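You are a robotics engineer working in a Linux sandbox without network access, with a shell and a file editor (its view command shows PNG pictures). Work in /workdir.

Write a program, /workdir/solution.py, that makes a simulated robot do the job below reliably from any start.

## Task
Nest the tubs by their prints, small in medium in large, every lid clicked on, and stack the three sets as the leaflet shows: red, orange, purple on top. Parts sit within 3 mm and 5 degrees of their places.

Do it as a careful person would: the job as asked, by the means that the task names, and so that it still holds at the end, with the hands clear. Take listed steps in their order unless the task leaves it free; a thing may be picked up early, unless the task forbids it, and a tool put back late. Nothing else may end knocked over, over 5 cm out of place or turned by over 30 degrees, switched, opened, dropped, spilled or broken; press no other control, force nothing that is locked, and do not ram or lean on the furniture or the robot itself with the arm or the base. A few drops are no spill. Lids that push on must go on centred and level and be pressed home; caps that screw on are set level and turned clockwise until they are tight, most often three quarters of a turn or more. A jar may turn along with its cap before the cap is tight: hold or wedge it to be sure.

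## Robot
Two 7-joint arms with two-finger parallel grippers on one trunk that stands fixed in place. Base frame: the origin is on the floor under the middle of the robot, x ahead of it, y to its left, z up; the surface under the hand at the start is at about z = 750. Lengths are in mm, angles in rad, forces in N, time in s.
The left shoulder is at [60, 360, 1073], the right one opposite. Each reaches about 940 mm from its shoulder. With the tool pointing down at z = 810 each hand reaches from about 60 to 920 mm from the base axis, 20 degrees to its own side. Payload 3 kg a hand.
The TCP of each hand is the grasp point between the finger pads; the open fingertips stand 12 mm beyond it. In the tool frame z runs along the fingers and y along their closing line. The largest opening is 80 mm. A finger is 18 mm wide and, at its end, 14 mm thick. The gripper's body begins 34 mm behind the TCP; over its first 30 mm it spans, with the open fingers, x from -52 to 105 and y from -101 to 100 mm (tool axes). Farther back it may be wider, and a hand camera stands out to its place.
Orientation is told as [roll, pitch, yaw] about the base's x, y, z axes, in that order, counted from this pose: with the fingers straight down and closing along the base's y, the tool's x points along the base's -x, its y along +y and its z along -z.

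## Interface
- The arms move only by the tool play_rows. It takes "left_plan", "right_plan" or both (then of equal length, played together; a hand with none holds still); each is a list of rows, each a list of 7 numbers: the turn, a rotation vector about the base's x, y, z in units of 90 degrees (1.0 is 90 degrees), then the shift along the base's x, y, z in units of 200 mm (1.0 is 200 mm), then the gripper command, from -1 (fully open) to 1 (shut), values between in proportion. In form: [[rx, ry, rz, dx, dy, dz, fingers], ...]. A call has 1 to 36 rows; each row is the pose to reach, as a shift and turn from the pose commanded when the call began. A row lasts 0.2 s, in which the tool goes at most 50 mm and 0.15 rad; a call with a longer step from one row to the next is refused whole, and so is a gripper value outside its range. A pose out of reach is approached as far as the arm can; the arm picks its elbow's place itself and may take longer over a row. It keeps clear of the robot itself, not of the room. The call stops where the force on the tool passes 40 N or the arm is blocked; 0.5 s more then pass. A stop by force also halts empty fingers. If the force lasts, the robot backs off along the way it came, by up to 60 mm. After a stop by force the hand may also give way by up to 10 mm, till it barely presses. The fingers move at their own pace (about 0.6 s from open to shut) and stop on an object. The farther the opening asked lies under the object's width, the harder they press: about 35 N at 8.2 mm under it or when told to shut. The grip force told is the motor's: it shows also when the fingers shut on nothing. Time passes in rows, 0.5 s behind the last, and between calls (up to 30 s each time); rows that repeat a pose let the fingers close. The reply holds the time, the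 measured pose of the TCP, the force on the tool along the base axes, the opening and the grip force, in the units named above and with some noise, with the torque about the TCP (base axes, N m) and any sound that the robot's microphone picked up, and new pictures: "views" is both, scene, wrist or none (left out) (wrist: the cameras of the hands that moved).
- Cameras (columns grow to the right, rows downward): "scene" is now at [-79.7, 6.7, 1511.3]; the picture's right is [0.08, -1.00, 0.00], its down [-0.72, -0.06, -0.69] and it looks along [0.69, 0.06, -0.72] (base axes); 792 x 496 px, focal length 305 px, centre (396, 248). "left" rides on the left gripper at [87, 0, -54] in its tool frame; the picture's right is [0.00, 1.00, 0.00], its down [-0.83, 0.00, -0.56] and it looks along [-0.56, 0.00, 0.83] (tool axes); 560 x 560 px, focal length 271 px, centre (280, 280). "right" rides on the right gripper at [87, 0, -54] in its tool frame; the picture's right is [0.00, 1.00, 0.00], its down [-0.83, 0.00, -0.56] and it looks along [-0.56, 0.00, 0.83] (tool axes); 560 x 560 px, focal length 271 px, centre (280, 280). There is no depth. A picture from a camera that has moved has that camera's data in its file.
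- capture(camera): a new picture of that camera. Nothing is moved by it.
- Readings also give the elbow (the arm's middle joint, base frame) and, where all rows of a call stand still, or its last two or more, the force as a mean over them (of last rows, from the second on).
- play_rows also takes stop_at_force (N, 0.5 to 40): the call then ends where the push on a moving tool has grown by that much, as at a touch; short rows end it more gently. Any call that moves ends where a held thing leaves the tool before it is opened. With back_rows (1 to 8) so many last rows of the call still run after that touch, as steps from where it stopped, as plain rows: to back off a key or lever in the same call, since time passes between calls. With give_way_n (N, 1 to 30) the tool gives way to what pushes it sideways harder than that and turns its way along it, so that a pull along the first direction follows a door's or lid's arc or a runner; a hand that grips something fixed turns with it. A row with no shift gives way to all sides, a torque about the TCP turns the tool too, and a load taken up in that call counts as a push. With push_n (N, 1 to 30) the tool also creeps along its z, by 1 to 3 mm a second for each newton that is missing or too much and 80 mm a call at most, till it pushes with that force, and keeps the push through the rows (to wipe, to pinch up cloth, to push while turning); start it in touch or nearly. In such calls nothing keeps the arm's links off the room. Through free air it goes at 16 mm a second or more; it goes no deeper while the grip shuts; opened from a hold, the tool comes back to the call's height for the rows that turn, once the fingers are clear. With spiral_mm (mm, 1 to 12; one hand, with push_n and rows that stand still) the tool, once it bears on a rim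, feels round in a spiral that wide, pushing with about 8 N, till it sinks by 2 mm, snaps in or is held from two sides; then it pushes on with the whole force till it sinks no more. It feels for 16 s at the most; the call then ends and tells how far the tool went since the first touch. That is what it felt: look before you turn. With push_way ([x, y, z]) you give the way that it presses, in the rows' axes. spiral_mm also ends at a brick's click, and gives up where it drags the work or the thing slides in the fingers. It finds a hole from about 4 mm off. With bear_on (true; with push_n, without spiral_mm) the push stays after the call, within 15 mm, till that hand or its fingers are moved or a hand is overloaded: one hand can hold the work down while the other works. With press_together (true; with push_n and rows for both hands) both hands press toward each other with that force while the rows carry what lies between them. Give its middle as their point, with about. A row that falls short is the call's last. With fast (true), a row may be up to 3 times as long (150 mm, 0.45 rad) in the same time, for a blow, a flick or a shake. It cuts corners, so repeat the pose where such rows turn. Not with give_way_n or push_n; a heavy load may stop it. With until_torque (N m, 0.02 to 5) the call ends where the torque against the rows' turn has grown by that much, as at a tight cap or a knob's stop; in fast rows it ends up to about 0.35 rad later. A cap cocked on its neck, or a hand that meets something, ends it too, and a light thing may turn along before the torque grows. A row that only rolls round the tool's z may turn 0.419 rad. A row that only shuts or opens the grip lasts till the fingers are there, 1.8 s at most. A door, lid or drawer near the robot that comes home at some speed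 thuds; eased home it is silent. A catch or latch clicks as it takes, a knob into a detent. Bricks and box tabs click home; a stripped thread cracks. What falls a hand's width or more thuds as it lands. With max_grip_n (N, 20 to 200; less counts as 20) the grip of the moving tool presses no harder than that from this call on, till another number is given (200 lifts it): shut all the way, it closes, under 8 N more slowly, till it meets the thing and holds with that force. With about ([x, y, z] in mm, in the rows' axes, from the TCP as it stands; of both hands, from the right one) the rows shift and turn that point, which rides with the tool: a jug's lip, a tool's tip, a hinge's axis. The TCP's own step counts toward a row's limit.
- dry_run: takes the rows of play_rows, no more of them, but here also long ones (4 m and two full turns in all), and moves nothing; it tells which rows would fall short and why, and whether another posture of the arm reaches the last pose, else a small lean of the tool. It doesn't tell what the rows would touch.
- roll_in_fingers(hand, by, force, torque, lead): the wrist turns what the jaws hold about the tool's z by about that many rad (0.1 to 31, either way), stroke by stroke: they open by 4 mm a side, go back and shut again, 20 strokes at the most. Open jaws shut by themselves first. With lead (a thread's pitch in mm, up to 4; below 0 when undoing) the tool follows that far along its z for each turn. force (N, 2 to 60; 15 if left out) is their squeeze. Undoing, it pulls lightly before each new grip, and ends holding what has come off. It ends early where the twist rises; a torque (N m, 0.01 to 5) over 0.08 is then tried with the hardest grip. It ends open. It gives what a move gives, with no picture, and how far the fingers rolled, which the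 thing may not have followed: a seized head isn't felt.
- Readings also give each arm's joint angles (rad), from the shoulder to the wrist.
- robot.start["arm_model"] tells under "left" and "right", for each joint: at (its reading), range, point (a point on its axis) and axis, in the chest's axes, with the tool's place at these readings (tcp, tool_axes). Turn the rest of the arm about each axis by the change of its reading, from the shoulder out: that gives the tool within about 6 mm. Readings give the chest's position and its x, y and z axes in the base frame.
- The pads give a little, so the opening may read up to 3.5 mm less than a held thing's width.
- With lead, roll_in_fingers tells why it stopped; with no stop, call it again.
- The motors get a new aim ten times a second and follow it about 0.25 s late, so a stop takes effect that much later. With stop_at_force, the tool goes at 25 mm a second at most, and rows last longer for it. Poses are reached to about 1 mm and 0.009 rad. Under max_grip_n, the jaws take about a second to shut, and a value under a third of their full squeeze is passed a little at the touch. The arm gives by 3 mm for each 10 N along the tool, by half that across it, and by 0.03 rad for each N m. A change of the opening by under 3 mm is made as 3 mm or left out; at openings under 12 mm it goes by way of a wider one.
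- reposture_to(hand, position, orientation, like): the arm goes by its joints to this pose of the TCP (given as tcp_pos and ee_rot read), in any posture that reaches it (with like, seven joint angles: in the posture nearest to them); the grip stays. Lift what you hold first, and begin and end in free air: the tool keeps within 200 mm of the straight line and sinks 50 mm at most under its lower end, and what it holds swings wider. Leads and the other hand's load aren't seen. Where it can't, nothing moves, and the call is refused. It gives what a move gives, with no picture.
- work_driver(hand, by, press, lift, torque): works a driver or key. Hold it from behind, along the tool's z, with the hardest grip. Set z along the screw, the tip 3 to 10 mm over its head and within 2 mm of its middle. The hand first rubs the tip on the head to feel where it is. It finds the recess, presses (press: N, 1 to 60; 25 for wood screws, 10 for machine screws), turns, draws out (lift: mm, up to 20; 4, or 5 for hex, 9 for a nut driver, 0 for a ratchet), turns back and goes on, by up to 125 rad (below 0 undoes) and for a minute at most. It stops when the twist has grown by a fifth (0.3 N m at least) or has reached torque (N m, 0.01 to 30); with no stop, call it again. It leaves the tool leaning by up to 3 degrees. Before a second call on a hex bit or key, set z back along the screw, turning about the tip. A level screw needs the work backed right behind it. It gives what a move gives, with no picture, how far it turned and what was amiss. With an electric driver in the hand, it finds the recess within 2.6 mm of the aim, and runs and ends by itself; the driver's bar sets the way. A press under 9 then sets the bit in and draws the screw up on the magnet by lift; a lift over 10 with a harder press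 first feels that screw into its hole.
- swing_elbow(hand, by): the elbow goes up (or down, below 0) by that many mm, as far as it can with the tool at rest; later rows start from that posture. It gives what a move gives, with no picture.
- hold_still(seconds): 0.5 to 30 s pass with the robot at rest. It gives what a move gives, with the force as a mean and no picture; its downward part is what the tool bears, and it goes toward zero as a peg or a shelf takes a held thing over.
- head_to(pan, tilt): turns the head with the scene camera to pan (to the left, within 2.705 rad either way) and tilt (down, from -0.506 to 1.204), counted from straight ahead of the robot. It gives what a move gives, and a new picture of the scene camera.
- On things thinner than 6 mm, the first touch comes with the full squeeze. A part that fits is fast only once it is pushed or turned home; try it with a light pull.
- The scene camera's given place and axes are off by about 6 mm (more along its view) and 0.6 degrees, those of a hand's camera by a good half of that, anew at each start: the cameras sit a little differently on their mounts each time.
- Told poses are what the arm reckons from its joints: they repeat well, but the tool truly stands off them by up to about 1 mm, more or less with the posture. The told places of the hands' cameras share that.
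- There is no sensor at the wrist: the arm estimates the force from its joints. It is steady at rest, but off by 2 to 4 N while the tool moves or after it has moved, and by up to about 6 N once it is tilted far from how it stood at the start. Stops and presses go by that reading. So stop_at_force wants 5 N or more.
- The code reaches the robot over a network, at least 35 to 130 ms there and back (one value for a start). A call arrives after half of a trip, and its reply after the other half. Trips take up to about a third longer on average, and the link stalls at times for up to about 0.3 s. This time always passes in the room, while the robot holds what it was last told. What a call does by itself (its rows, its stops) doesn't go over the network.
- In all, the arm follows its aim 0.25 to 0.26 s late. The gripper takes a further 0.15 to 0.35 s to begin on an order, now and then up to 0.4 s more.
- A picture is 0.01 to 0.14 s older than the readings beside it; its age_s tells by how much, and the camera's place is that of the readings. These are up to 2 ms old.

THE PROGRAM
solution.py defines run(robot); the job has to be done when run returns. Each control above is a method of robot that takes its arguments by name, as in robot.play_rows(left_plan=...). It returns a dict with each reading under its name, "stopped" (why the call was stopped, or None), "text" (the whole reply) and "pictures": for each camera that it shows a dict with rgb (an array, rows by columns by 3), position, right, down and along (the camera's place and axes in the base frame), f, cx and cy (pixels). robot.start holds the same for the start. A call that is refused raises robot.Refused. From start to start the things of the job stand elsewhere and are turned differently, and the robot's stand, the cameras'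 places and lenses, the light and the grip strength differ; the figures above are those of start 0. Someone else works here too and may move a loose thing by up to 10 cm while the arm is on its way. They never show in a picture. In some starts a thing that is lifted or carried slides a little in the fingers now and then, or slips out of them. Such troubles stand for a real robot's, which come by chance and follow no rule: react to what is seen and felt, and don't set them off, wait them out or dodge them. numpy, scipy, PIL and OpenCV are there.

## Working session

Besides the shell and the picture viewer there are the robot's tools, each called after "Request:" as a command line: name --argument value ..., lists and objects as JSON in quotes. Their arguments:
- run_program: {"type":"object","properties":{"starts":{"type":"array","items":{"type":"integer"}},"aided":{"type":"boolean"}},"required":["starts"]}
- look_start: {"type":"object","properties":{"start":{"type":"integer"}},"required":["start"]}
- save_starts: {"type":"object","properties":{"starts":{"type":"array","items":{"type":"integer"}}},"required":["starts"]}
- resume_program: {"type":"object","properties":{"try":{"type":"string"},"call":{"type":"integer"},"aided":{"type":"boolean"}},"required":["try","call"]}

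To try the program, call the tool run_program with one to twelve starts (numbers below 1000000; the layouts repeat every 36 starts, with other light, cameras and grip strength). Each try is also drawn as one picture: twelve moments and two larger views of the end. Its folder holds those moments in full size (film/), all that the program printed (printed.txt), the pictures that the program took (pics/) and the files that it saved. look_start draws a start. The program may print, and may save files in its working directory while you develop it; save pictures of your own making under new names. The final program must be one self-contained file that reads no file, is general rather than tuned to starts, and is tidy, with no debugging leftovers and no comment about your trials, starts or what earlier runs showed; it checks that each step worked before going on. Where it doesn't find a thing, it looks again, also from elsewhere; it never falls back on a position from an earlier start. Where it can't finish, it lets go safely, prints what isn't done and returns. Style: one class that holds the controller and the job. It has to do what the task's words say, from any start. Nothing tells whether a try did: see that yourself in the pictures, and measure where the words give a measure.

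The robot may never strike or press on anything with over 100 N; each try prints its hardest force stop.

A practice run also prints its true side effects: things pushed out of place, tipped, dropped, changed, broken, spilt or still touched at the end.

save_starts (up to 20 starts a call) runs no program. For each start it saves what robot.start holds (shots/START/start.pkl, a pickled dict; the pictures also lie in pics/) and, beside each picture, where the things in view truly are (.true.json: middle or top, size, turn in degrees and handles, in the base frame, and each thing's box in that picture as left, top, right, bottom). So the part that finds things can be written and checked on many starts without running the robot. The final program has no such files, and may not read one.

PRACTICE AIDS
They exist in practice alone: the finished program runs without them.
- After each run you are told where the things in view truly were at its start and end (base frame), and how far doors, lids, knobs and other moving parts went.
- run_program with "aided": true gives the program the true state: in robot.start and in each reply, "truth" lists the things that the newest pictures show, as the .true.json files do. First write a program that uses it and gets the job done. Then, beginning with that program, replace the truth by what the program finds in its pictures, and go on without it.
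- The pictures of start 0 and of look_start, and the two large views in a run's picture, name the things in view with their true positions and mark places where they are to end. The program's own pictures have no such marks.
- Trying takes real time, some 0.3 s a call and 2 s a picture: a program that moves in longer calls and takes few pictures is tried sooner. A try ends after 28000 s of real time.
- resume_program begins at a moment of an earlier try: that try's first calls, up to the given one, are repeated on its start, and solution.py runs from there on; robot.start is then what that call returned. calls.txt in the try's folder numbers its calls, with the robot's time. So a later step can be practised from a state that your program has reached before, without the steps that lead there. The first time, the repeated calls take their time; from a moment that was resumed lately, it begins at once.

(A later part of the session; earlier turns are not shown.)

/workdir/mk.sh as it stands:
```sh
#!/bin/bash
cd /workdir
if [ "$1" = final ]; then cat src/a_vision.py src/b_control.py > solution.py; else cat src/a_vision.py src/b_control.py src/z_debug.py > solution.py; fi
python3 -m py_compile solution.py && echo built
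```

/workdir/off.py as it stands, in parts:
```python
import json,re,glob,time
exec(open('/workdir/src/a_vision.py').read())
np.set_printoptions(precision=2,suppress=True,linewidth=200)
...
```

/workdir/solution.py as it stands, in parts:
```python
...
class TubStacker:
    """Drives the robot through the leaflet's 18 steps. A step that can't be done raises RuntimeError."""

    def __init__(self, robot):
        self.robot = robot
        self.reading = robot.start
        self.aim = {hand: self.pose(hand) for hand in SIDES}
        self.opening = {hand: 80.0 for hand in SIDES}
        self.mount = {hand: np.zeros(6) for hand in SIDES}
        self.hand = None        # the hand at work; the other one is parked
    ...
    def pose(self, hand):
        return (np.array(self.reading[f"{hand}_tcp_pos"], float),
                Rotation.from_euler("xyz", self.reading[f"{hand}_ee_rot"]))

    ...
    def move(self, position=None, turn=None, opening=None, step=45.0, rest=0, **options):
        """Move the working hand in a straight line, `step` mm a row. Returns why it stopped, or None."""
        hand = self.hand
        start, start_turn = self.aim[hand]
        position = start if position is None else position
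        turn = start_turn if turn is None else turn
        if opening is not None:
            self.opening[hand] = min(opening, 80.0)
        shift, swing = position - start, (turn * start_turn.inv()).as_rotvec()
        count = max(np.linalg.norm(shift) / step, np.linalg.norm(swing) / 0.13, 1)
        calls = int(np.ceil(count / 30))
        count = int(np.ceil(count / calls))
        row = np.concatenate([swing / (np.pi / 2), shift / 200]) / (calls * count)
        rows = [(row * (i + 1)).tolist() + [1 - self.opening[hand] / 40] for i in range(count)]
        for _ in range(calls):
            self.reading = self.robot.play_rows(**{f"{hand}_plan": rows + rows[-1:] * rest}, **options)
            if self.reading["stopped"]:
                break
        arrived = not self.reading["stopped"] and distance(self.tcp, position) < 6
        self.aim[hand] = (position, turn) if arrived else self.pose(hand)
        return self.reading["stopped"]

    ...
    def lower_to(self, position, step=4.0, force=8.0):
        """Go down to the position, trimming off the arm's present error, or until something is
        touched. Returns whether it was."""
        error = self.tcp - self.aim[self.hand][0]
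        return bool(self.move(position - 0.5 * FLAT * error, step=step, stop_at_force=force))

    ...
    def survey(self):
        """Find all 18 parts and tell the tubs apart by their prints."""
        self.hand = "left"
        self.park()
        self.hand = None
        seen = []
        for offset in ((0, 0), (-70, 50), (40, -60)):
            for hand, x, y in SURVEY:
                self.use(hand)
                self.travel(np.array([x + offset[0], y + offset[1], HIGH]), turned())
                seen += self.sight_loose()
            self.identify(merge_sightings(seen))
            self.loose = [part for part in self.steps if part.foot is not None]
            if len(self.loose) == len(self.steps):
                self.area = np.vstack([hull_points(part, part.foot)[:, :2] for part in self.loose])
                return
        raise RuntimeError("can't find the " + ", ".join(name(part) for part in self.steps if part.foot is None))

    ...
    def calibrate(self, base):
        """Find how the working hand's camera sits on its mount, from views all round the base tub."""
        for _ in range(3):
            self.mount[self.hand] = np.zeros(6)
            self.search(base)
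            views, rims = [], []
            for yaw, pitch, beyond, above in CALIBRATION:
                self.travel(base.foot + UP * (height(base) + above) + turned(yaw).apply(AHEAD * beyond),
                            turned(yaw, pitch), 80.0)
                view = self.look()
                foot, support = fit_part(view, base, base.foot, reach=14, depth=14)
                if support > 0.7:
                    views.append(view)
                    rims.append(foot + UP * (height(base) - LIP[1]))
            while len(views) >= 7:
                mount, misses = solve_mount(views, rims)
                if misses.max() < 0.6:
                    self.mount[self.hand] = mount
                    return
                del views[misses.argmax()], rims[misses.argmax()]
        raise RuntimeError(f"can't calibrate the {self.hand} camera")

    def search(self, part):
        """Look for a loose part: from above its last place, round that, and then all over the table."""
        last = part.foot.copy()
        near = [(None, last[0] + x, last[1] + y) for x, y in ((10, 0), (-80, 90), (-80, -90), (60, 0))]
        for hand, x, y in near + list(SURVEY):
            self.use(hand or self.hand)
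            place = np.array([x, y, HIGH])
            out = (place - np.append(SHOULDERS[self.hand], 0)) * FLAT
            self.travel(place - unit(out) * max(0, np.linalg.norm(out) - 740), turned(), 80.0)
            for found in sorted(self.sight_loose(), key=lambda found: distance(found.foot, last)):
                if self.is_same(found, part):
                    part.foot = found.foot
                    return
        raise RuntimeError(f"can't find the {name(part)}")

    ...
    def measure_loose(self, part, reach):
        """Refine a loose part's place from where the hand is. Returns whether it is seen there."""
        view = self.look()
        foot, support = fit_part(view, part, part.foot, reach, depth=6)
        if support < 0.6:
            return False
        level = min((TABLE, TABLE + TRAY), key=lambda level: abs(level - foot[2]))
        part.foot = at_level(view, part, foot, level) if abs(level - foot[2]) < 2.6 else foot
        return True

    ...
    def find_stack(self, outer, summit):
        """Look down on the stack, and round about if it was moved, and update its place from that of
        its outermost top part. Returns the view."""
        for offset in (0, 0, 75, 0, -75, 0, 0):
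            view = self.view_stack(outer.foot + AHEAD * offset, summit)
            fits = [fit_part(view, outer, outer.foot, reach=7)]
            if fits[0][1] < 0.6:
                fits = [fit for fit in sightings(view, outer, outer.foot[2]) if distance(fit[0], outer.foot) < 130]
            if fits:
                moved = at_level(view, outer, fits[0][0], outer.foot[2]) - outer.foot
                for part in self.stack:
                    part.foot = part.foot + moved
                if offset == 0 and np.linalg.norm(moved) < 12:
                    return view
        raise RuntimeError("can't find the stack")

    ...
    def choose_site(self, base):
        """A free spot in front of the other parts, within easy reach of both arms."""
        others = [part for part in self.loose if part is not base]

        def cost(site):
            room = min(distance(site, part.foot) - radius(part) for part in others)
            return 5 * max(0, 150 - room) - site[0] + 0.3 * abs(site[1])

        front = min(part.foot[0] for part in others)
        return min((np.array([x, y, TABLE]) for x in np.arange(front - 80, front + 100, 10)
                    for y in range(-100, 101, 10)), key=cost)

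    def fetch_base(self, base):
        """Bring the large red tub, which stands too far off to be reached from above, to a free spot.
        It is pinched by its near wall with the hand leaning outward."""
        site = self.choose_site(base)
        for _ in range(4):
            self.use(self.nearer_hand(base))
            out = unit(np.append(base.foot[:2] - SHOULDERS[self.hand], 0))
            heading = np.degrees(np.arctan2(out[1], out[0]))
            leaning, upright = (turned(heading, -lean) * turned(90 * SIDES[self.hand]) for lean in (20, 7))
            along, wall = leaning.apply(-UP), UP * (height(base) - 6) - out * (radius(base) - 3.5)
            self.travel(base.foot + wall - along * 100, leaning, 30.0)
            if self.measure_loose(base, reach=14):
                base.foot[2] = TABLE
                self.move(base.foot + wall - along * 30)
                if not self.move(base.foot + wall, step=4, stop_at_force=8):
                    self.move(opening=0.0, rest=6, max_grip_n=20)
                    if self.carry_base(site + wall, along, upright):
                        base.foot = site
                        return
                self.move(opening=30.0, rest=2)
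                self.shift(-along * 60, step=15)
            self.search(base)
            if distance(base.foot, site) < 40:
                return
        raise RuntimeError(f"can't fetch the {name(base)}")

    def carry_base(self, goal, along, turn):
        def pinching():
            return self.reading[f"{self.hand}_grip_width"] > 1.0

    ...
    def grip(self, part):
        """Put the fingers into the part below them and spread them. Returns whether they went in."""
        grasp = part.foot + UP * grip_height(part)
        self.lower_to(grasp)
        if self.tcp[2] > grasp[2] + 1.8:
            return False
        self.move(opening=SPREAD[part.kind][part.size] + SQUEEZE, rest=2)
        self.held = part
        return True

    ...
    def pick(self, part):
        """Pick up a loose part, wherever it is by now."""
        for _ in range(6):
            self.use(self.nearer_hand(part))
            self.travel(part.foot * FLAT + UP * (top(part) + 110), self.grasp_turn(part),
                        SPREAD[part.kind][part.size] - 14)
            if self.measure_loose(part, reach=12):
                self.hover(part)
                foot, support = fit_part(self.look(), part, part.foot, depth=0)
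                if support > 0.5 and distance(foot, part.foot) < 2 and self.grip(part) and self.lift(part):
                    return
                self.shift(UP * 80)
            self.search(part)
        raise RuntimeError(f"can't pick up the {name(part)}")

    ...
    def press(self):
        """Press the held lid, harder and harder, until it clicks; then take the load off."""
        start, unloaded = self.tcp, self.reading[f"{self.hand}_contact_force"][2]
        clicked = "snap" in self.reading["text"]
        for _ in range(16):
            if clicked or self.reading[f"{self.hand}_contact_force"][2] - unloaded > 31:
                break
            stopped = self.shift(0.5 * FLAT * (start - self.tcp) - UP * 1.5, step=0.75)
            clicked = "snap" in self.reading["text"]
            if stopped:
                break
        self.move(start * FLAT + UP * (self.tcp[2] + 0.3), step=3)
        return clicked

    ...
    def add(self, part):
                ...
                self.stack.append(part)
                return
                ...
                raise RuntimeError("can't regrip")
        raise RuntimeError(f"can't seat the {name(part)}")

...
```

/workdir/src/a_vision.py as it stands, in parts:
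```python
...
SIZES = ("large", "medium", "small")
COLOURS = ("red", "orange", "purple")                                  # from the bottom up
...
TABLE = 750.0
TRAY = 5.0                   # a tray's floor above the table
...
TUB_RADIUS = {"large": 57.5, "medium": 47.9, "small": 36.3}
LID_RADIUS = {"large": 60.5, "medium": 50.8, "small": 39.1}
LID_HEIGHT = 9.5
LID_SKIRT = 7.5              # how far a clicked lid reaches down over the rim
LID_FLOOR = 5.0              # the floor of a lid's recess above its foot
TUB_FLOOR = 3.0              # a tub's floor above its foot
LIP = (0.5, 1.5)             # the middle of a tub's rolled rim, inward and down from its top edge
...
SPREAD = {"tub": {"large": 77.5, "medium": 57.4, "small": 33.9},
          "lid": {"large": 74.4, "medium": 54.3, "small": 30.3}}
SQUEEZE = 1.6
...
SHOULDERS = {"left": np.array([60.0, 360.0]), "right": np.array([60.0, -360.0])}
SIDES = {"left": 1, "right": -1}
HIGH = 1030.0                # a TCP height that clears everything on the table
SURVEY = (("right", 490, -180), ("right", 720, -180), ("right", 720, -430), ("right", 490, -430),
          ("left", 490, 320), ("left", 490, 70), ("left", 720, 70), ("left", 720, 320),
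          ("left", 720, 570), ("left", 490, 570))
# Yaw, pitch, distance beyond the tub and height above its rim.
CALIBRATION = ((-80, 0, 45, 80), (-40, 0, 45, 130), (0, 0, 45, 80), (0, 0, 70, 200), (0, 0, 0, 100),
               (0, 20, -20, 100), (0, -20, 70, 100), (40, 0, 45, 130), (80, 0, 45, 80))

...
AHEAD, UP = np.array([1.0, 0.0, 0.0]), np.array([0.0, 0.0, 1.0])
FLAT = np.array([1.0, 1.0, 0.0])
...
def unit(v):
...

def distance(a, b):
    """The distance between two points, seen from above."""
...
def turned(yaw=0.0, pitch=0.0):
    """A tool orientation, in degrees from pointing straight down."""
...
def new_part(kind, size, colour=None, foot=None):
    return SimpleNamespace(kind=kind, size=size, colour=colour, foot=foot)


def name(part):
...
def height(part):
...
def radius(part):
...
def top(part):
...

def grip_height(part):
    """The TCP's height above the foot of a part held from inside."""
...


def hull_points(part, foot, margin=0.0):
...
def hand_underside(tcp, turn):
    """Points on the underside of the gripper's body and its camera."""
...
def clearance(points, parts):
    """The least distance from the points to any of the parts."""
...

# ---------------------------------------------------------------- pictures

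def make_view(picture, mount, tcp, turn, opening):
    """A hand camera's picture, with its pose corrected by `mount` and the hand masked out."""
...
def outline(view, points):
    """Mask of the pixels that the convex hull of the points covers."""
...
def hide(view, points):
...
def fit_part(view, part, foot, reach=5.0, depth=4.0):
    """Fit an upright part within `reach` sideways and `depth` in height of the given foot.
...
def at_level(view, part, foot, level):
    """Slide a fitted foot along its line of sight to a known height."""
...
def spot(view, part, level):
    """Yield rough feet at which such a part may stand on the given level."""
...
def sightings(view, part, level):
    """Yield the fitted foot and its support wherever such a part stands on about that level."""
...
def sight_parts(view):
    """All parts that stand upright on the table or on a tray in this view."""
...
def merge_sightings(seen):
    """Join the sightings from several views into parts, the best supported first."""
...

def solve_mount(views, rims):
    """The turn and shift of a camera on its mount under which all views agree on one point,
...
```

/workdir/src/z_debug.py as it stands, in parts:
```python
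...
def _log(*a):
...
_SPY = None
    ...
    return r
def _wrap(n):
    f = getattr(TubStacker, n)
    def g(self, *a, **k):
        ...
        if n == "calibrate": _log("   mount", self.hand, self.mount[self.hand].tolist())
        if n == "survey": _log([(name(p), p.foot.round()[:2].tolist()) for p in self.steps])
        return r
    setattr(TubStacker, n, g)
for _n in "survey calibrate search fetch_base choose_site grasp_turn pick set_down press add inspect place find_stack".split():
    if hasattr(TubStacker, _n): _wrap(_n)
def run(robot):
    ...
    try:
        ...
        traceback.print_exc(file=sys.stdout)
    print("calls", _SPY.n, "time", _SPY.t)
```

```bash
cd /workdir && python3 - <<'EOF'
s=open('src/a_vision.py').read()
a=s.index('def solve_mount')
s=s[:a]+'''def likeness(first, second, part):
    """How well the edges of a held part agree in two views, from about 0 (gone) to 1 (unmoved)."""
    region = outline(first, hull_points(part, first.tcp - UP * grip_height(part)))
    region &= cv2.erode(first.free, np.ones((9, 9))) > 0
    edges = []
    for view in (first, second):
        grey = cv2.GaussianBlur(view.grey, (0, 0), 1.0)
        slope = (cv2.Sobel(grey, cv2.CV_32F, 1, 0) + 1j * cv2.Sobel(grey, cv2.CV_32F, 0, 1))[region]
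        edges.append(unit(slope ** 2 / (np.abs(slope) ** 2 + 0.01)))
    return np.vdot(*edges).real


def solve_mount(views, rims, level):
    """The turn and shift of a camera on its mount under which all views agree on one point at the
    given height, and how far each view then still misses that point."""
    rows, values = [], []
    for view, rim in zip(views, rims):
        ray = unit(rim - view.position)
        trust = np.eye(3) - 0.75 * np.outer(ray, ray)
        lever = np.cross(np.eye(3), view.axes @ (rim - view.position))
        rows.append(trust @ np.hstack([view.axes.T @ lever, view.axes.T, -np.eye(3)[:, :2]]))
        values.append(trust @ (UP * level - rim))
    rows, values = np.vstack(rows), np.hstack(values)
    solution = np.linalg.lstsq(rows, values, rcond=None)[0]
    return solution[:6], np.linalg.norm((rows @ solution - values).reshape(-1, 3), axis=1)
'''
s=s.replace('LID_RADIUS = {"large": 60.5, "medium": 50.8, "small": 39.1}','LID_RADIUS = {"large": 60.4, "medium": 50.65, "small": 38.95}')
s=s.replace("return SimpleNamespace(kind=kind, size=size, colour=colour, foot=foot)","return SimpleNamespace(kind=kind, size=size, colour=colour, foot=foot, clicked=False)")
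open('src/a_vision.py','w').write(s)
EOF
cat > src/b_control.py <<'EOF'


# ---------------------------------------------------------------- the controller

class TubStacker:
    """Drives the robot through the leaflet's 18 steps. A step that can't be done raises RuntimeError."""

    def __init__(self, robot):
        self.robot = robot
        self.reading = robot.start
        self.aim = {hand: self.pose(hand) for hand in SIDES}
        self.opening = {hand: 80.0 for hand in SIDES}
        self.mount = {hand: np.zeros(6) for hand in SIDES}
        self.hand = "left"      # the hand at work; the other one is parked
        self.held = None
        self.grip_view = None   # the held part as it looked when it was gripped
        self.area = None        # the sides of the area known to be free of other things
        self.loose = []         # parts that still lie about
        self.stack = []         # parts in place
        self.steps = [new_part(kind, size, colour) for colour in COLOURS
                      for kind, sizes in (("tub", SIZES), ("lid", SIZES[::-1])) for size in sizes]

    # ------------------------------------------------------------ moving

    def pose(self, hand):
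        return (np.array(self.reading[f"{hand}_tcp_pos"], float),
                Rotation.from_euler("xyz", self.reading[f"{hand}_ee_rot"]))

    @property
    def tcp(self):
        return self.pose(self.hand)[0]

    @property
    def load(self):
        return self.reading[f"{self.hand}_contact_force"][2]

    def move(self, position=None, turn=None, opening=None, step=48.0, rest=0, **options):
        """Move the working hand in a straight line, `step` mm a row. Returns whether it was stopped."""
        hand = self.hand
        start, start_turn = self.aim[hand]
        position = start if position is None else position
        turn = start_turn if turn is None else turn
        if opening is not None:
            self.opening[hand] = opening
        shift, swing = position - start, (turn * start_turn.inv()).as_rotvec()
        count = max(np.linalg.norm(shift) / step, np.linalg.norm(swing) / 0.14, 1)
        calls = int(np.ceil(count / 30))
        count = int(np.ceil(count / calls))
        row = np.concatenate([swing / (np.pi / 2), shift / 200]) / (calls * count)
        rows = [(row * (i + 1)).tolist() + [1 - self.opening[hand] / 40] for i in range(count)]
        for _ in range(calls):
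            self.reading = self.robot.play_rows(**{f"{hand}_plan": rows + rows[-1:] * rest}, **options)
            if self.reading["stopped"]:
                break
        stopped = bool(self.reading["stopped"])
        self.aim[hand] = self.pose(hand) if stopped or distance(self.tcp, position) > 6 else (position, turn)
        return stopped

    def shift(self, by, **options):
        return self.move(self.aim[self.hand][0] + by, **options)

    def lower_to(self, position, step=5.0, force=8.0):
        """Go down to the position, trimming off the arm's present error, or until something is
        touched. Returns whether it was."""
        error = self.tcp - self.aim[self.hand][0]
        return self.move(position - 0.5 * FLAT * error, step=step, stop_at_force=force)

    def travel(self, position, turn, opening=None):
        """Go across at the height of the higher end of the way. Returns whether the hand got there."""
        start = self.aim[self.hand][0]
        level = max(start[2], position[2])
        legs = [(start * FLAT + UP * level, None, None)] if level > start[2] + 5 else []
        legs += [(position * FLAT + UP * level, turn, opening)] if level > position[2] + 5 else []
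        stopped = any(self.move(*leg) for leg in legs + [(position, turn, opening)])
        return not stopped and np.linalg.norm(self.tcp - position) < 6

    def park(self):
        self.travel(np.array([400.0, SIDES[self.hand] * 450, HIGH]), turned())

    def use(self, hand):
        if hand != self.hand:
            self.park()
            self.hand = hand

    def use_nearer_hand(self, part):
        self.use(min(SIDES, key=lambda hand: distance(SHOULDERS[hand], part.foot)))

    def grasp_turn(self, part):
        """The yaw at which the gripper's body best clears the other parts and stays over the free area."""
        others = [other for other in self.loose + self.stack if other is not part]

        def cost(yaw):
            points = hand_underside(part.foot + UP * grip_height(part), turned(yaw))
            overhang = (points[:, :2] @ self.area[:, :2].T + self.area[:, 2]).max()
            return 10 * max(0, 14 - clearance(points, others)) + max(0, overhang - 10) + abs(yaw) / 15

        return turned(min(range(-90, 91, 15), key=cost))

    # ------------------------------------------------------------ looking

    def look(self):
        hand = self.hand
        picture = self.robot.capture(camera=hand)["pictures"][hand]
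        return make_view(picture, self.mount[hand], *self.pose(hand), self.opening[hand])

    def sight_loose(self, x, y):
        """The loose parts seen from high above a spot, or from as near to it as the hand reaches."""
        out = np.array([x, y]) - SHOULDERS[self.hand]
        x, y = SHOULDERS[self.hand] + unit(out) * min(np.linalg.norm(out), 740)
        self.travel(np.array([x, y, HIGH]), turned(), 80.0)
        view = self.look()
        for part in self.stack:
            hide(view, hull_points(part, part.foot, 6.0))
        return sight_parts(view)

    def survey(self):
        """Find all 18 parts."""
        seen = []
        for dx, dy in ((0, 0), (-70, 50), (40, -60)):
            for hand, x, y in SURVEY:
                self.use(hand)
                seen += self.sight_loose(x + dx, y + dy)
            self.identify(merge_sightings(seen))
            missing = [name(part) for part in self.steps if part.foot is None]
            if not missing:
                self.loose = list(self.steps)
                corners = [hull_points(part, part.foot)[:, :2] for part in self.loose]
                self.area = ConvexHull(np.vstack(corners + list(SHOULDERS.values()))).equations
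                return
        raise RuntimeError("can't find the " + ", ".join(missing))

    def identify(self, found):
        """Give the tubs of each size to the sets by their prints, and each step its part's place."""
        for size in SIZES:
            tubs = [part for part in found if (part.kind, part.size) == ("tub", size)][:len(COLOURS)]
            order = max(itertools.permutations(range(len(COLOURS)), len(tubs)),
                        key=lambda order: sum(tub.votes[i] / (tub.votes.sum() + 10) for tub, i in zip(tubs, order)))
            for tub, i in zip(tubs, order):
                tub.colour = COLOURS[i]
        for part in self.steps:
            part.foot = next((other.foot for other in found if name(other) == name(part)), None)

    def search(self, part):
        """Find a loose part again: from above its last place, round that, and then all over the table."""
        last = part.foot
        near = [(self.hand, last[0] + x, last[1] + y) for x, y in ((10, 0), (-80, 90), (-80, -90), (70, 0))]
        for hand, x, y in near + list(SURVEY):
            self.use(hand)
            for found in sorted(self.sight_loose(x, y), key=lambda found: distance(found.foot, last)):
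                if self.is_same(found, part):
                    part.foot = found.foot
                    return
        raise RuntimeError(f"can't find the {name(part)}")

    def is_same(self, found, part):
        """Whether a sighting shows this part: by its colour or print, or else by where the others are."""
        if (found.kind, found.size) != (part.kind, part.size):
            return False
        if part.kind == "lid":
            return found.colour == part.colour
        twins = [other for other in self.loose if (other.kind, other.size) == (part.kind, part.size)]
        if any(twin is not part and distance(twin.foot, found.foot) < 25 for twin in twins):
            return False
        if found.votes.max() > 40 + 3 * np.median(found.votes):
            return COLOURS[found.votes.argmax()] == part.colour
        return min(twins, key=lambda twin: distance(twin.foot, found.foot)) is part

    def calibrate(self, base):
        """Find how the working hand's camera sits on its mount, from views all round the base tub."""
        rim = UP * (height(base) - LIP[1])
        for _ in range(3):
            self.search(base)
            views, rims = [], []
            for yaw, pitch, beyond, above in CALIBRATION:
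                self.move(base.foot + rim + UP * above + turned(yaw).apply(AHEAD * beyond), turned(yaw, pitch))
                view = self.look()
                foot, support = fit_part(view, base, base.foot, reach=14, depth=14)
                if support > 0.65:
                    views.append(view)
                    rims.append(foot + rim)
            while len(views) >= len(CALIBRATION) - 2:
                mount, misses = solve_mount(views, rims, TABLE + rim[2])
                if misses.max() < 1.0:
                    self.mount[self.hand] = mount
                    return
                del views[misses.argmax()], rims[misses.argmax()]
        raise RuntimeError(f"can't calibrate the {self.hand} camera")

    def measure_loose(self, part):
        """Refine a loose part's place from where the hand is. Returns whether it is seen there."""
        view = self.look()
        foot, support = fit_part(view, part, part.foot, reach=14, depth=8)
        if support < 0.6:
            return False
        level = min((TABLE, TABLE + TRAY), key=lambda level: abs(level - foot[2]))
        part.foot = at_level(view, part, foot, level) if foot[2] < level + 2.6 else foot
        return True

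    def view_stack(self, middle, summit):
        beyond, above = (80, 235) if self.held else (55, 140)
        self.travel(middle * FLAT + AHEAD * beyond + UP * (summit + above), turned())
        view = self.look()
        if self.held:
            hide(view, hull_points(self.held, view.tcp - UP * grip_height(self.held), 3.0))
        return view

    def find_stack(self, outer, summit):
        """Look down on the stack, and round about if it was moved, and update its place from that of
        its widest top part. Returns the view."""
        for offset in (0, 0, 75, 0, -75, 0, 0):
            view = self.view_stack(outer.foot + AHEAD * offset, summit)
            fits = [fit_part(view, outer, outer.foot, reach=8)]
            if fits[0][1] < 0.6:
                fits = [fit for fit in sightings(view, outer, outer.foot[2]) if distance(fit[0], outer.foot) < 130]
            if fits:
                moved = FLAT * (at_level(view, outer, fits[0][0], outer.foot[2]) - outer.foot)
                for part in self.stack + [outer] * (outer not in self.stack):
                    part.foot = part.foot + moved
                if offset == 0 and np.linalg.norm(moved) < 12:
                    return view
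        raise RuntimeError("can't find the stack")

    def still_held(self):
        return likeness(self.grip_view, self.look(), self.held) > 0.27

    # ------------------------------------------------------------ the base tub

    def choose_site(self, base):
        """A free spot in front of the other parts, within easy reach of both arms."""
        others = [part for part in self.loose if part is not base]
        front = min(part.foot[0] for part in others)

        def cost(site):
            room = min(distance(site, part.foot) - radius(part) for part in others)
            return 5 * max(0, 175 - room) - site[0] + 0.3 * abs(site[1])

        return min((np.array([x, y, TABLE]) for x in np.arange(front - 100, front + 100, 10)
                    for y in range(-100, 101, 10)), key=cost)

    def fetch_base(self, base):
        """Bring the large red tub, which stands too far off to be reached from above, to a free spot.
        It is pinched by its near wall, with the hand leaning outward."""
        site = self.choose_site(base)
        for _ in range(5):
            self.use_nearer_hand(base)
            out = unit(np.append(base.foot[:2] - SHOULDERS[self.hand], 0))
            heading = np.degrees(np.arctan2(out[1], out[0]))
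            leaning, upright = (turned(heading, -lean) * turned(90 * SIDES[self.hand]) for lean in (20, 7))
            back, wall = leaning.apply(UP), UP * (height(base) - 6) - out * (radius(base) - 3.5)
            self.travel(base.foot + wall + back * 100, leaning, 30.0)
            if self.measure_loose(base):
                base.foot = base.foot * FLAT + UP * TABLE
                self.move(base.foot + wall + back * 35)
                if not self.move(base.foot + wall, step=5, stop_at_force=8):
                    self.carry_base(base, site, wall, upright)
                self.move(opening=28.0, rest=2, max_grip_n=200)
                self.shift(back * 50, step=12)
            self.search(base)
            if distance(base.foot, site) < 40:
                return
        raise RuntimeError(f"can't fetch the {name(base)}")

    def carry_base(self, base, site, wall, turn):
        """Pinch the tub and carry it to the site, just above whatever is in the way."""
        way = np.linspace(base.foot, site, 30)
        level = 18 + max([TABLE + 12] + [top(part) for part in self.loose if part is not base and min(
            distance(place, part.foot) for place in way) < radius(part) + radius(base) + 25])
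        self.move(opening=0.0, rest=6, max_grip_n=20)
        for place, pose, step in ((way[2], None, 12), (way[4], turn, 20), (site, turn, 30)):
            pinching = self.reading[f"{self.hand}_grip_width"] > 1.2
            if not pinching or self.move(place * FLAT + UP * level + wall, pose, step=step):
                break
        base.foot = (self.tcp - wall) * FLAT + UP * TABLE
        if self.reading[f"{self.hand}_grip_width"] > 1.2 and not self.lower_to(base.foot + wall + UP * 12):
            self.lower_to(base.foot + wall - UP * 8, step=1.5, force=6)

    # ------------------------------------------------------------ picking

    def grip(self, part):
        """Put the fingers into the part below them and spread them. Returns whether they went in."""
        grasp = part.foot + UP * grip_height(part)
        self.lower_to(grasp)
        if self.tcp[2] > grasp[2] + 1.8:
            return False
        self.move(opening=spread(part) + SQUEEZE, rest=2)
        self.held = part
        return True

    def release(self):
        """Let go and draw the fingers out. A lid is first eased up, or the fingertips would drag it."""
        part, self.held = self.held, None
        if part.kind == "lid":
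            self.shift(UP * 1.3)
        self.move(opening=spread(part) - 10, rest=1)
        self.shift(UP * 22, step=8)

    def pick(self, part):
        """Pick up a loose part, wherever it is by now."""
        for _ in range(6):
            self.use_nearer_hand(part)
            self.travel(part.foot * FLAT + UP * (top(part) + 110), self.grasp_turn(part), spread(part) - 14)
            if self.measure_loose(part):
                self.move(part.foot * FLAT + UP * (top(part) + 45))
                self.lower_to(part.foot * FLAT + UP * (top(part) + 22))
                foot, support = fit_part(self.look(), part, part.foot, depth=0)
                if support > 0.5 and distance(foot, part.foot) < 2 and self.grip(part):
                    self.grip_view = self.look()
                    if not self.shift(UP * 28, step=10) and self.still_held():
                        return
                    self.put_back()
            self.search(part)
        raise RuntimeError(f"can't pick up the {name(part)}")

    def put_back(self):
        """Set the held part down where it came from."""
        grasp = self.held.foot + UP * grip_height(self.held)
        if distance(self.tcp, grasp) > 20:
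            self.travel(grasp * FLAT + UP * (HIGH + 20), self.grasp_turn(self.held))
            self.move(grasp + UP * 80)
        self.lower_to(grasp)
        self.release()

    # ------------------------------------------------------------ placing

    def member(self, kind, size, colour):
        return next(part for part in self.steps if name(part) == name(new_part(kind, size, colour)))

    def outer(self, part):
        """The widest part on top of the stack when this one is added."""
        if (part.kind, part.size) == ("tub", "large"):
            return self.stack[-1]
        return self.member("tub", "large", part.colour)

    def summit(self):
        return max(top(part) for part in self.stack)

    def seat(self, part):
        """Where the part's foot belongs: a lid's on its tub, and a tub's, or a closed one's, on the axis."""
        axis = FLAT * (self.stack[0].foot + self.outer(part).foot) / 2
        if part.kind == "lid":
            tub = self.member("tub", part.size, part.colour)
            return (axis if part.clicked else FLAT * tub.foot) + UP * (top(tub) - LID_SKIRT)
        below = self.stack[-1]
        return axis + UP * (below.foot[2] + (LID_FLOOR if below.kind == "lid" else TUB_FLOOR))

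    def set_down(self, part):
        """Lower the held part on to its seat. Returns how far above it the part came to rest, or
        None if nothing bore it."""
        goal = self.seat(part) + UP * grip_height(part)
        touched = self.tcp[2] > goal[2] + 12 and self.lower_to(goal + UP * 9)
        touched = touched or self.lower_to(goal - UP * 5, step=1.4, force=6)
        return self.tcp[2] - goal[2] if touched else None

    def bring(self, part):
        """Carry the held part to the stack and set it down. Returns as set_down does."""
        for _ in range(3):
            view = self.find_stack(self.outer(part), self.summit())
            if part.kind == "lid" and part.size != "large":
                tub = self.member("tub", part.size, part.colour)
                foot, support = fit_part(view, tub, tub.foot, depth=0)
                if support > 0.7:
                    tub.foot = foot
            self.travel(self.seat(part) * FLAT + UP * (self.summit() + 12 + grip_height(part)), turned())
            if not self.still_held():
                break
            rest = self.set_down(part)
            if rest is not None and rest < 10:
                return rest
        return None

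    def press(self):
        """Press the held lid, harder and harder, until it clicks; then take the load off."""
        start, unloaded = self.tcp, self.load
        for _ in range(14):
            if "snap" in self.reading["text"] or self.load - unloaded > 30:
                break
            if self.shift(0.5 * FLAT * (start - self.tcp) - UP * 2.0, step=1.0):
                break
        clicked = "snap" in self.reading["text"]
        self.move(start * FLAT + UP * (self.tcp[2] + 0.5), step=4)
        return clicked

    def leave(self, part, rest):
        """Press home a lid that lies on its tub, let go of the part and note where it should be."""
        if part.kind == "lid" and not part.clicked and rest < LID_SKIRT:
            part.clicked = self.press()
        seated = part.clicked if part.kind == "lid" else rest < 2.0
        part.foot = self.tcp * FLAT + UP * (self.seat(part)[2] + (0 if seated else rest))
        self.release()
        return seated

    def inspect(self, part):
        """Look at a part on top of the stack and update its place. Returns whether it is there."""
        outer, summit = self.outer(part), max(self.summit(), top(part))
        before = outer.foot
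        covers = (part.kind, part.size) == ("lid", "large")
        view = self.view_stack(part.foot, summit) if covers else self.find_stack(outer, summit)
        foot, support = fit_part(view, part, part.foot + outer.foot - before, reach=12, depth=6)
        if support < 0.6:
            return False
        part.foot = at_level(view, part, foot, part.foot[2]) if foot[2] < part.foot[2] + 3 else foot
        return True

    def true_up(self, part, seated):
        """Check a part just set on the stack, and grip and set it again until it sits right.
        Returns False if it isn't on the stack at all."""
        for tolerance in (1.2, 1.2, 1.6, 2.0, 2.0):
            if not self.inspect(part):
                return False
            seat = self.seat(part)
            covers = (part.kind, part.size) == ("lid", "large")
            if seated and part.foot[2] < seat[2] + 1 and (covers or distance(part.foot, seat) < tolerance):
                return True
            self.travel(part.foot * FLAT + UP * (max(self.summit(), top(part)) + 25), turned(), spread(part) - 14)
            if self.grip(part):
                self.shift(UP * 7, step=3)
                self.move(seat * FLAT + UP * self.aim[self.hand][0][2], step=3)
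                seated = self.leave(part, self.set_down(part) or 0.0)
        raise RuntimeError(f"can't seat the {name(part)}")

    def add(self, part):
        """One step of the leaflet."""
        for _ in range(4):
            self.pick(part)
            rest = self.bring(part)
            if rest is None:
                self.put_back()
            origin, seated = part.foot, rest is not None and self.leave(part, rest)
            if rest is None:
                part.foot = self.seat(part)
            if self.true_up(part, seated):
                self.loose.remove(part)
                self.stack.append(part)
                return
            part.foot, part.clicked = origin, False
            self.search(part)
        raise RuntimeError(f"can't place the {name(part)}")

    # ------------------------------------------------------------ the job

    def start_stack(self, base):
        self.fetch_base(base)
        for hand in sorted(SIDES, key=lambda hand: hand != self.hand):
            self.use(hand)
            self.calibrate(base)
        base.foot = base.foot * FLAT + UP * TABLE
        self.loose.remove(base)
        self.stack.append(base)

    def run(self):
        try:
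            self.survey()
            self.start_stack(self.steps[0])
            for part in self.steps[1:]:
                self.add(part)
        except (RuntimeError, self.robot.Refused) as error:
            print(f"Stopped: {error}. Not in place:", ", ".join(name(part) for part in self.steps[len(self.stack):]))
            if self.held:
                self.put_back()
        else:
            print("All three sets are nested, closed and stacked.")
        self.park()


def run(robot):
    TubStacker(robot).run()
EOF
python3 - <<'EOF'
s=open('/workdir/src/a_vision.py').read()
s=s.replace('''def grip_height(part):''','''def spread(part):
    return SPREAD[part.kind][part.size]


def grip_height(part):''')
s=s.replace('''CALIBRATION = ((-80, 0, 45, 80), (-40, 0, 45, 130), (0, 0, 45, 80), (0, 0, 70, 200), (0, 0, 0, 100),
               (0, 20, -20, 100), (0, -20, 70, 100), (40, 0, 45, 130), (80, 0, 45, 80))''','''CALIBRATION = ((0, 0, 70, 200), (-40, 0, 45, 130), (-80, 0, 45, 85), (0, 0, 45, 85), (0, 0, 0, 110),
               (0, 20, -20, 100), (0, -20, 70, 110), (40, 0, 45, 130), (80, 0, 45, 85))''')
open('/workdir/src/a_vision.py','w').write(s)
s=open('/workdir/src/z_debug.py').read()
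s=s.replace("press add inspect place","press add inspect leave bring put_back true_up carry_base")
s=s.replace("def _wrap(n):",'''_lk = likeness
def likeness(*a):
    r = _lk(*a); _log("     likeness", name(a[2]), round(float(r), 2)); return r
_sm = solve_mount
def solve_mount(*a):
    r = _sm(*a); _log("     misses", r[1]); return r
def _wrap(n):''')
s=s.replace('''        if n == "survey":''','''        if n == "leave": self._rest = a[1]
        if n == "inspect": _log("SUM", name(a[0]), self.hand, "seen" if r else "NOT SEEN", "rest %.1f" % getattr(self, "_rest", 99), "clicked" * a[0].clicked, "to seat", a[0].foot - self.seat(a[0]), "to base", (a[0].foot - self.stack[0].foot)[:2], "t", _SPY.t)
        if n == "survey":''')
s=s.replace('''    print("calls", _SPY.n, "time", _SPY.t)''','''    print("calls", _SPY.n, "time", _SPY.t, "cpu", round(time.process_time()))''')
open('/workdir/src/z_debug.py','w').write(s)
EOF
./mk.sh
```

```text
built
```

Request:
run_program --starts '[13]' --aided true

```text
start 13: the program ran to its end; ended at 258 s after 211 calls; force stops 0; side effects: none; picture: runs/014_start13/film.png
truly, at the start (base frame, mm): large printed tub middle [893.0, 80.0, 784.0], turned -147.0 degrees; medium printed tub middle [720.0, 238.0, 778.0], turned -90.0 degrees; small printed tub middle [579.0, 327.0, 772.0], turned -88.0 degrees; large orange print tub middle [766.0, 661.0, 789.0], turned -90.0 degrees; medium orange print tub middle [681.0, 519.0, 783.0], turned -90.0 degrees; small orange print tub middle [535.0, 679.0, 777.0], turned -90.0 degrees; large grape print tub middle [738.0, -243.0, 789.0], turned -89.0 degrees; medium grape print tub middle [649.0, -103.0, 783.0], turned -89.0 degrees; small grape print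 tub middle [507.0, -267.0, 777.0], turned -89.0 degrees; large lid middle [728.0, 379.0, 755.0], turned -90.0 degrees; medium lid middle [656.0, 34.0, 755.0], turned -90.0 degrees; small lid middle [598.0, 167.0, 755.0], turned -88.0 degrees; large orange lid middle [556.0, 533.0, 760.0], turned -90.0 degrees; medium orange lid middle [642.0, 669.0, 760.0], turned -90.0 degrees; small orange lid middle [784.0, 517.0, 760.0], turned -90.0 degrees; large purple lid middle [524.0, -120.0, 760.0], turned -89.0 degrees
truly, at the end (base frame, mm): large printed tub middle [410.0, 81.0, 784.0], turned -145.0 degrees; medium printed tub middle [410.0, 80.0, 781.0], turned -90.0 degrees; small printed tub middle [410.0, 81.0, 778.0], turned -88.0 degrees; medium orange print tub middle [681.0, 519.0, 783.0], turned -90.0 degrees; small orange print tub middle [535.0, 679.0, 777.0], turned -90.0 degrees; large grape print tub middle [738.0, -243.0, 789.0], turned -89.0 degrees; medium grape print tub middle [649.0, -103.0, 783.0], turned -89.0 degrees; small grape print tub middle [507.0, -267.0, 777.0], turned -89.0 degrees; large lid middle [728.0, 379.0, 755.0], turned -90.0 degrees; medium lid middle [656.0, 34.0, 755.0], turned -90.0 degrees; small lid middle [598.0, 167.0, 755.0], turned -88.0 degrees; large orange lid middle [556.0, 533.0, 760.0], turned -90.0 degrees; medium orange lid middle [642.0, 669.0, 760.0], turned -90.0 degrees; small orange lid middle [784.0, 517.0, 760.0], turned -90.0 degrees; large purple lid middle [524.0, -120.0, 760.0], turned -89.0 degrees; medium purple lid middle [614.0, -254.0, 760.0], turned -89.0 degrees
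Stopped: can't pick up the small red lid. Not in place: small red lid, medium red lid, large red lid, large orange tub, medium orange tub, small orange tub, small orange lid, medium orange lid, large orange lid, large purple tub, medium purple tub, small purple tub, small purple lid, medium purple lid, large purple lid
calls 211 time 258.1 cpu 22
```

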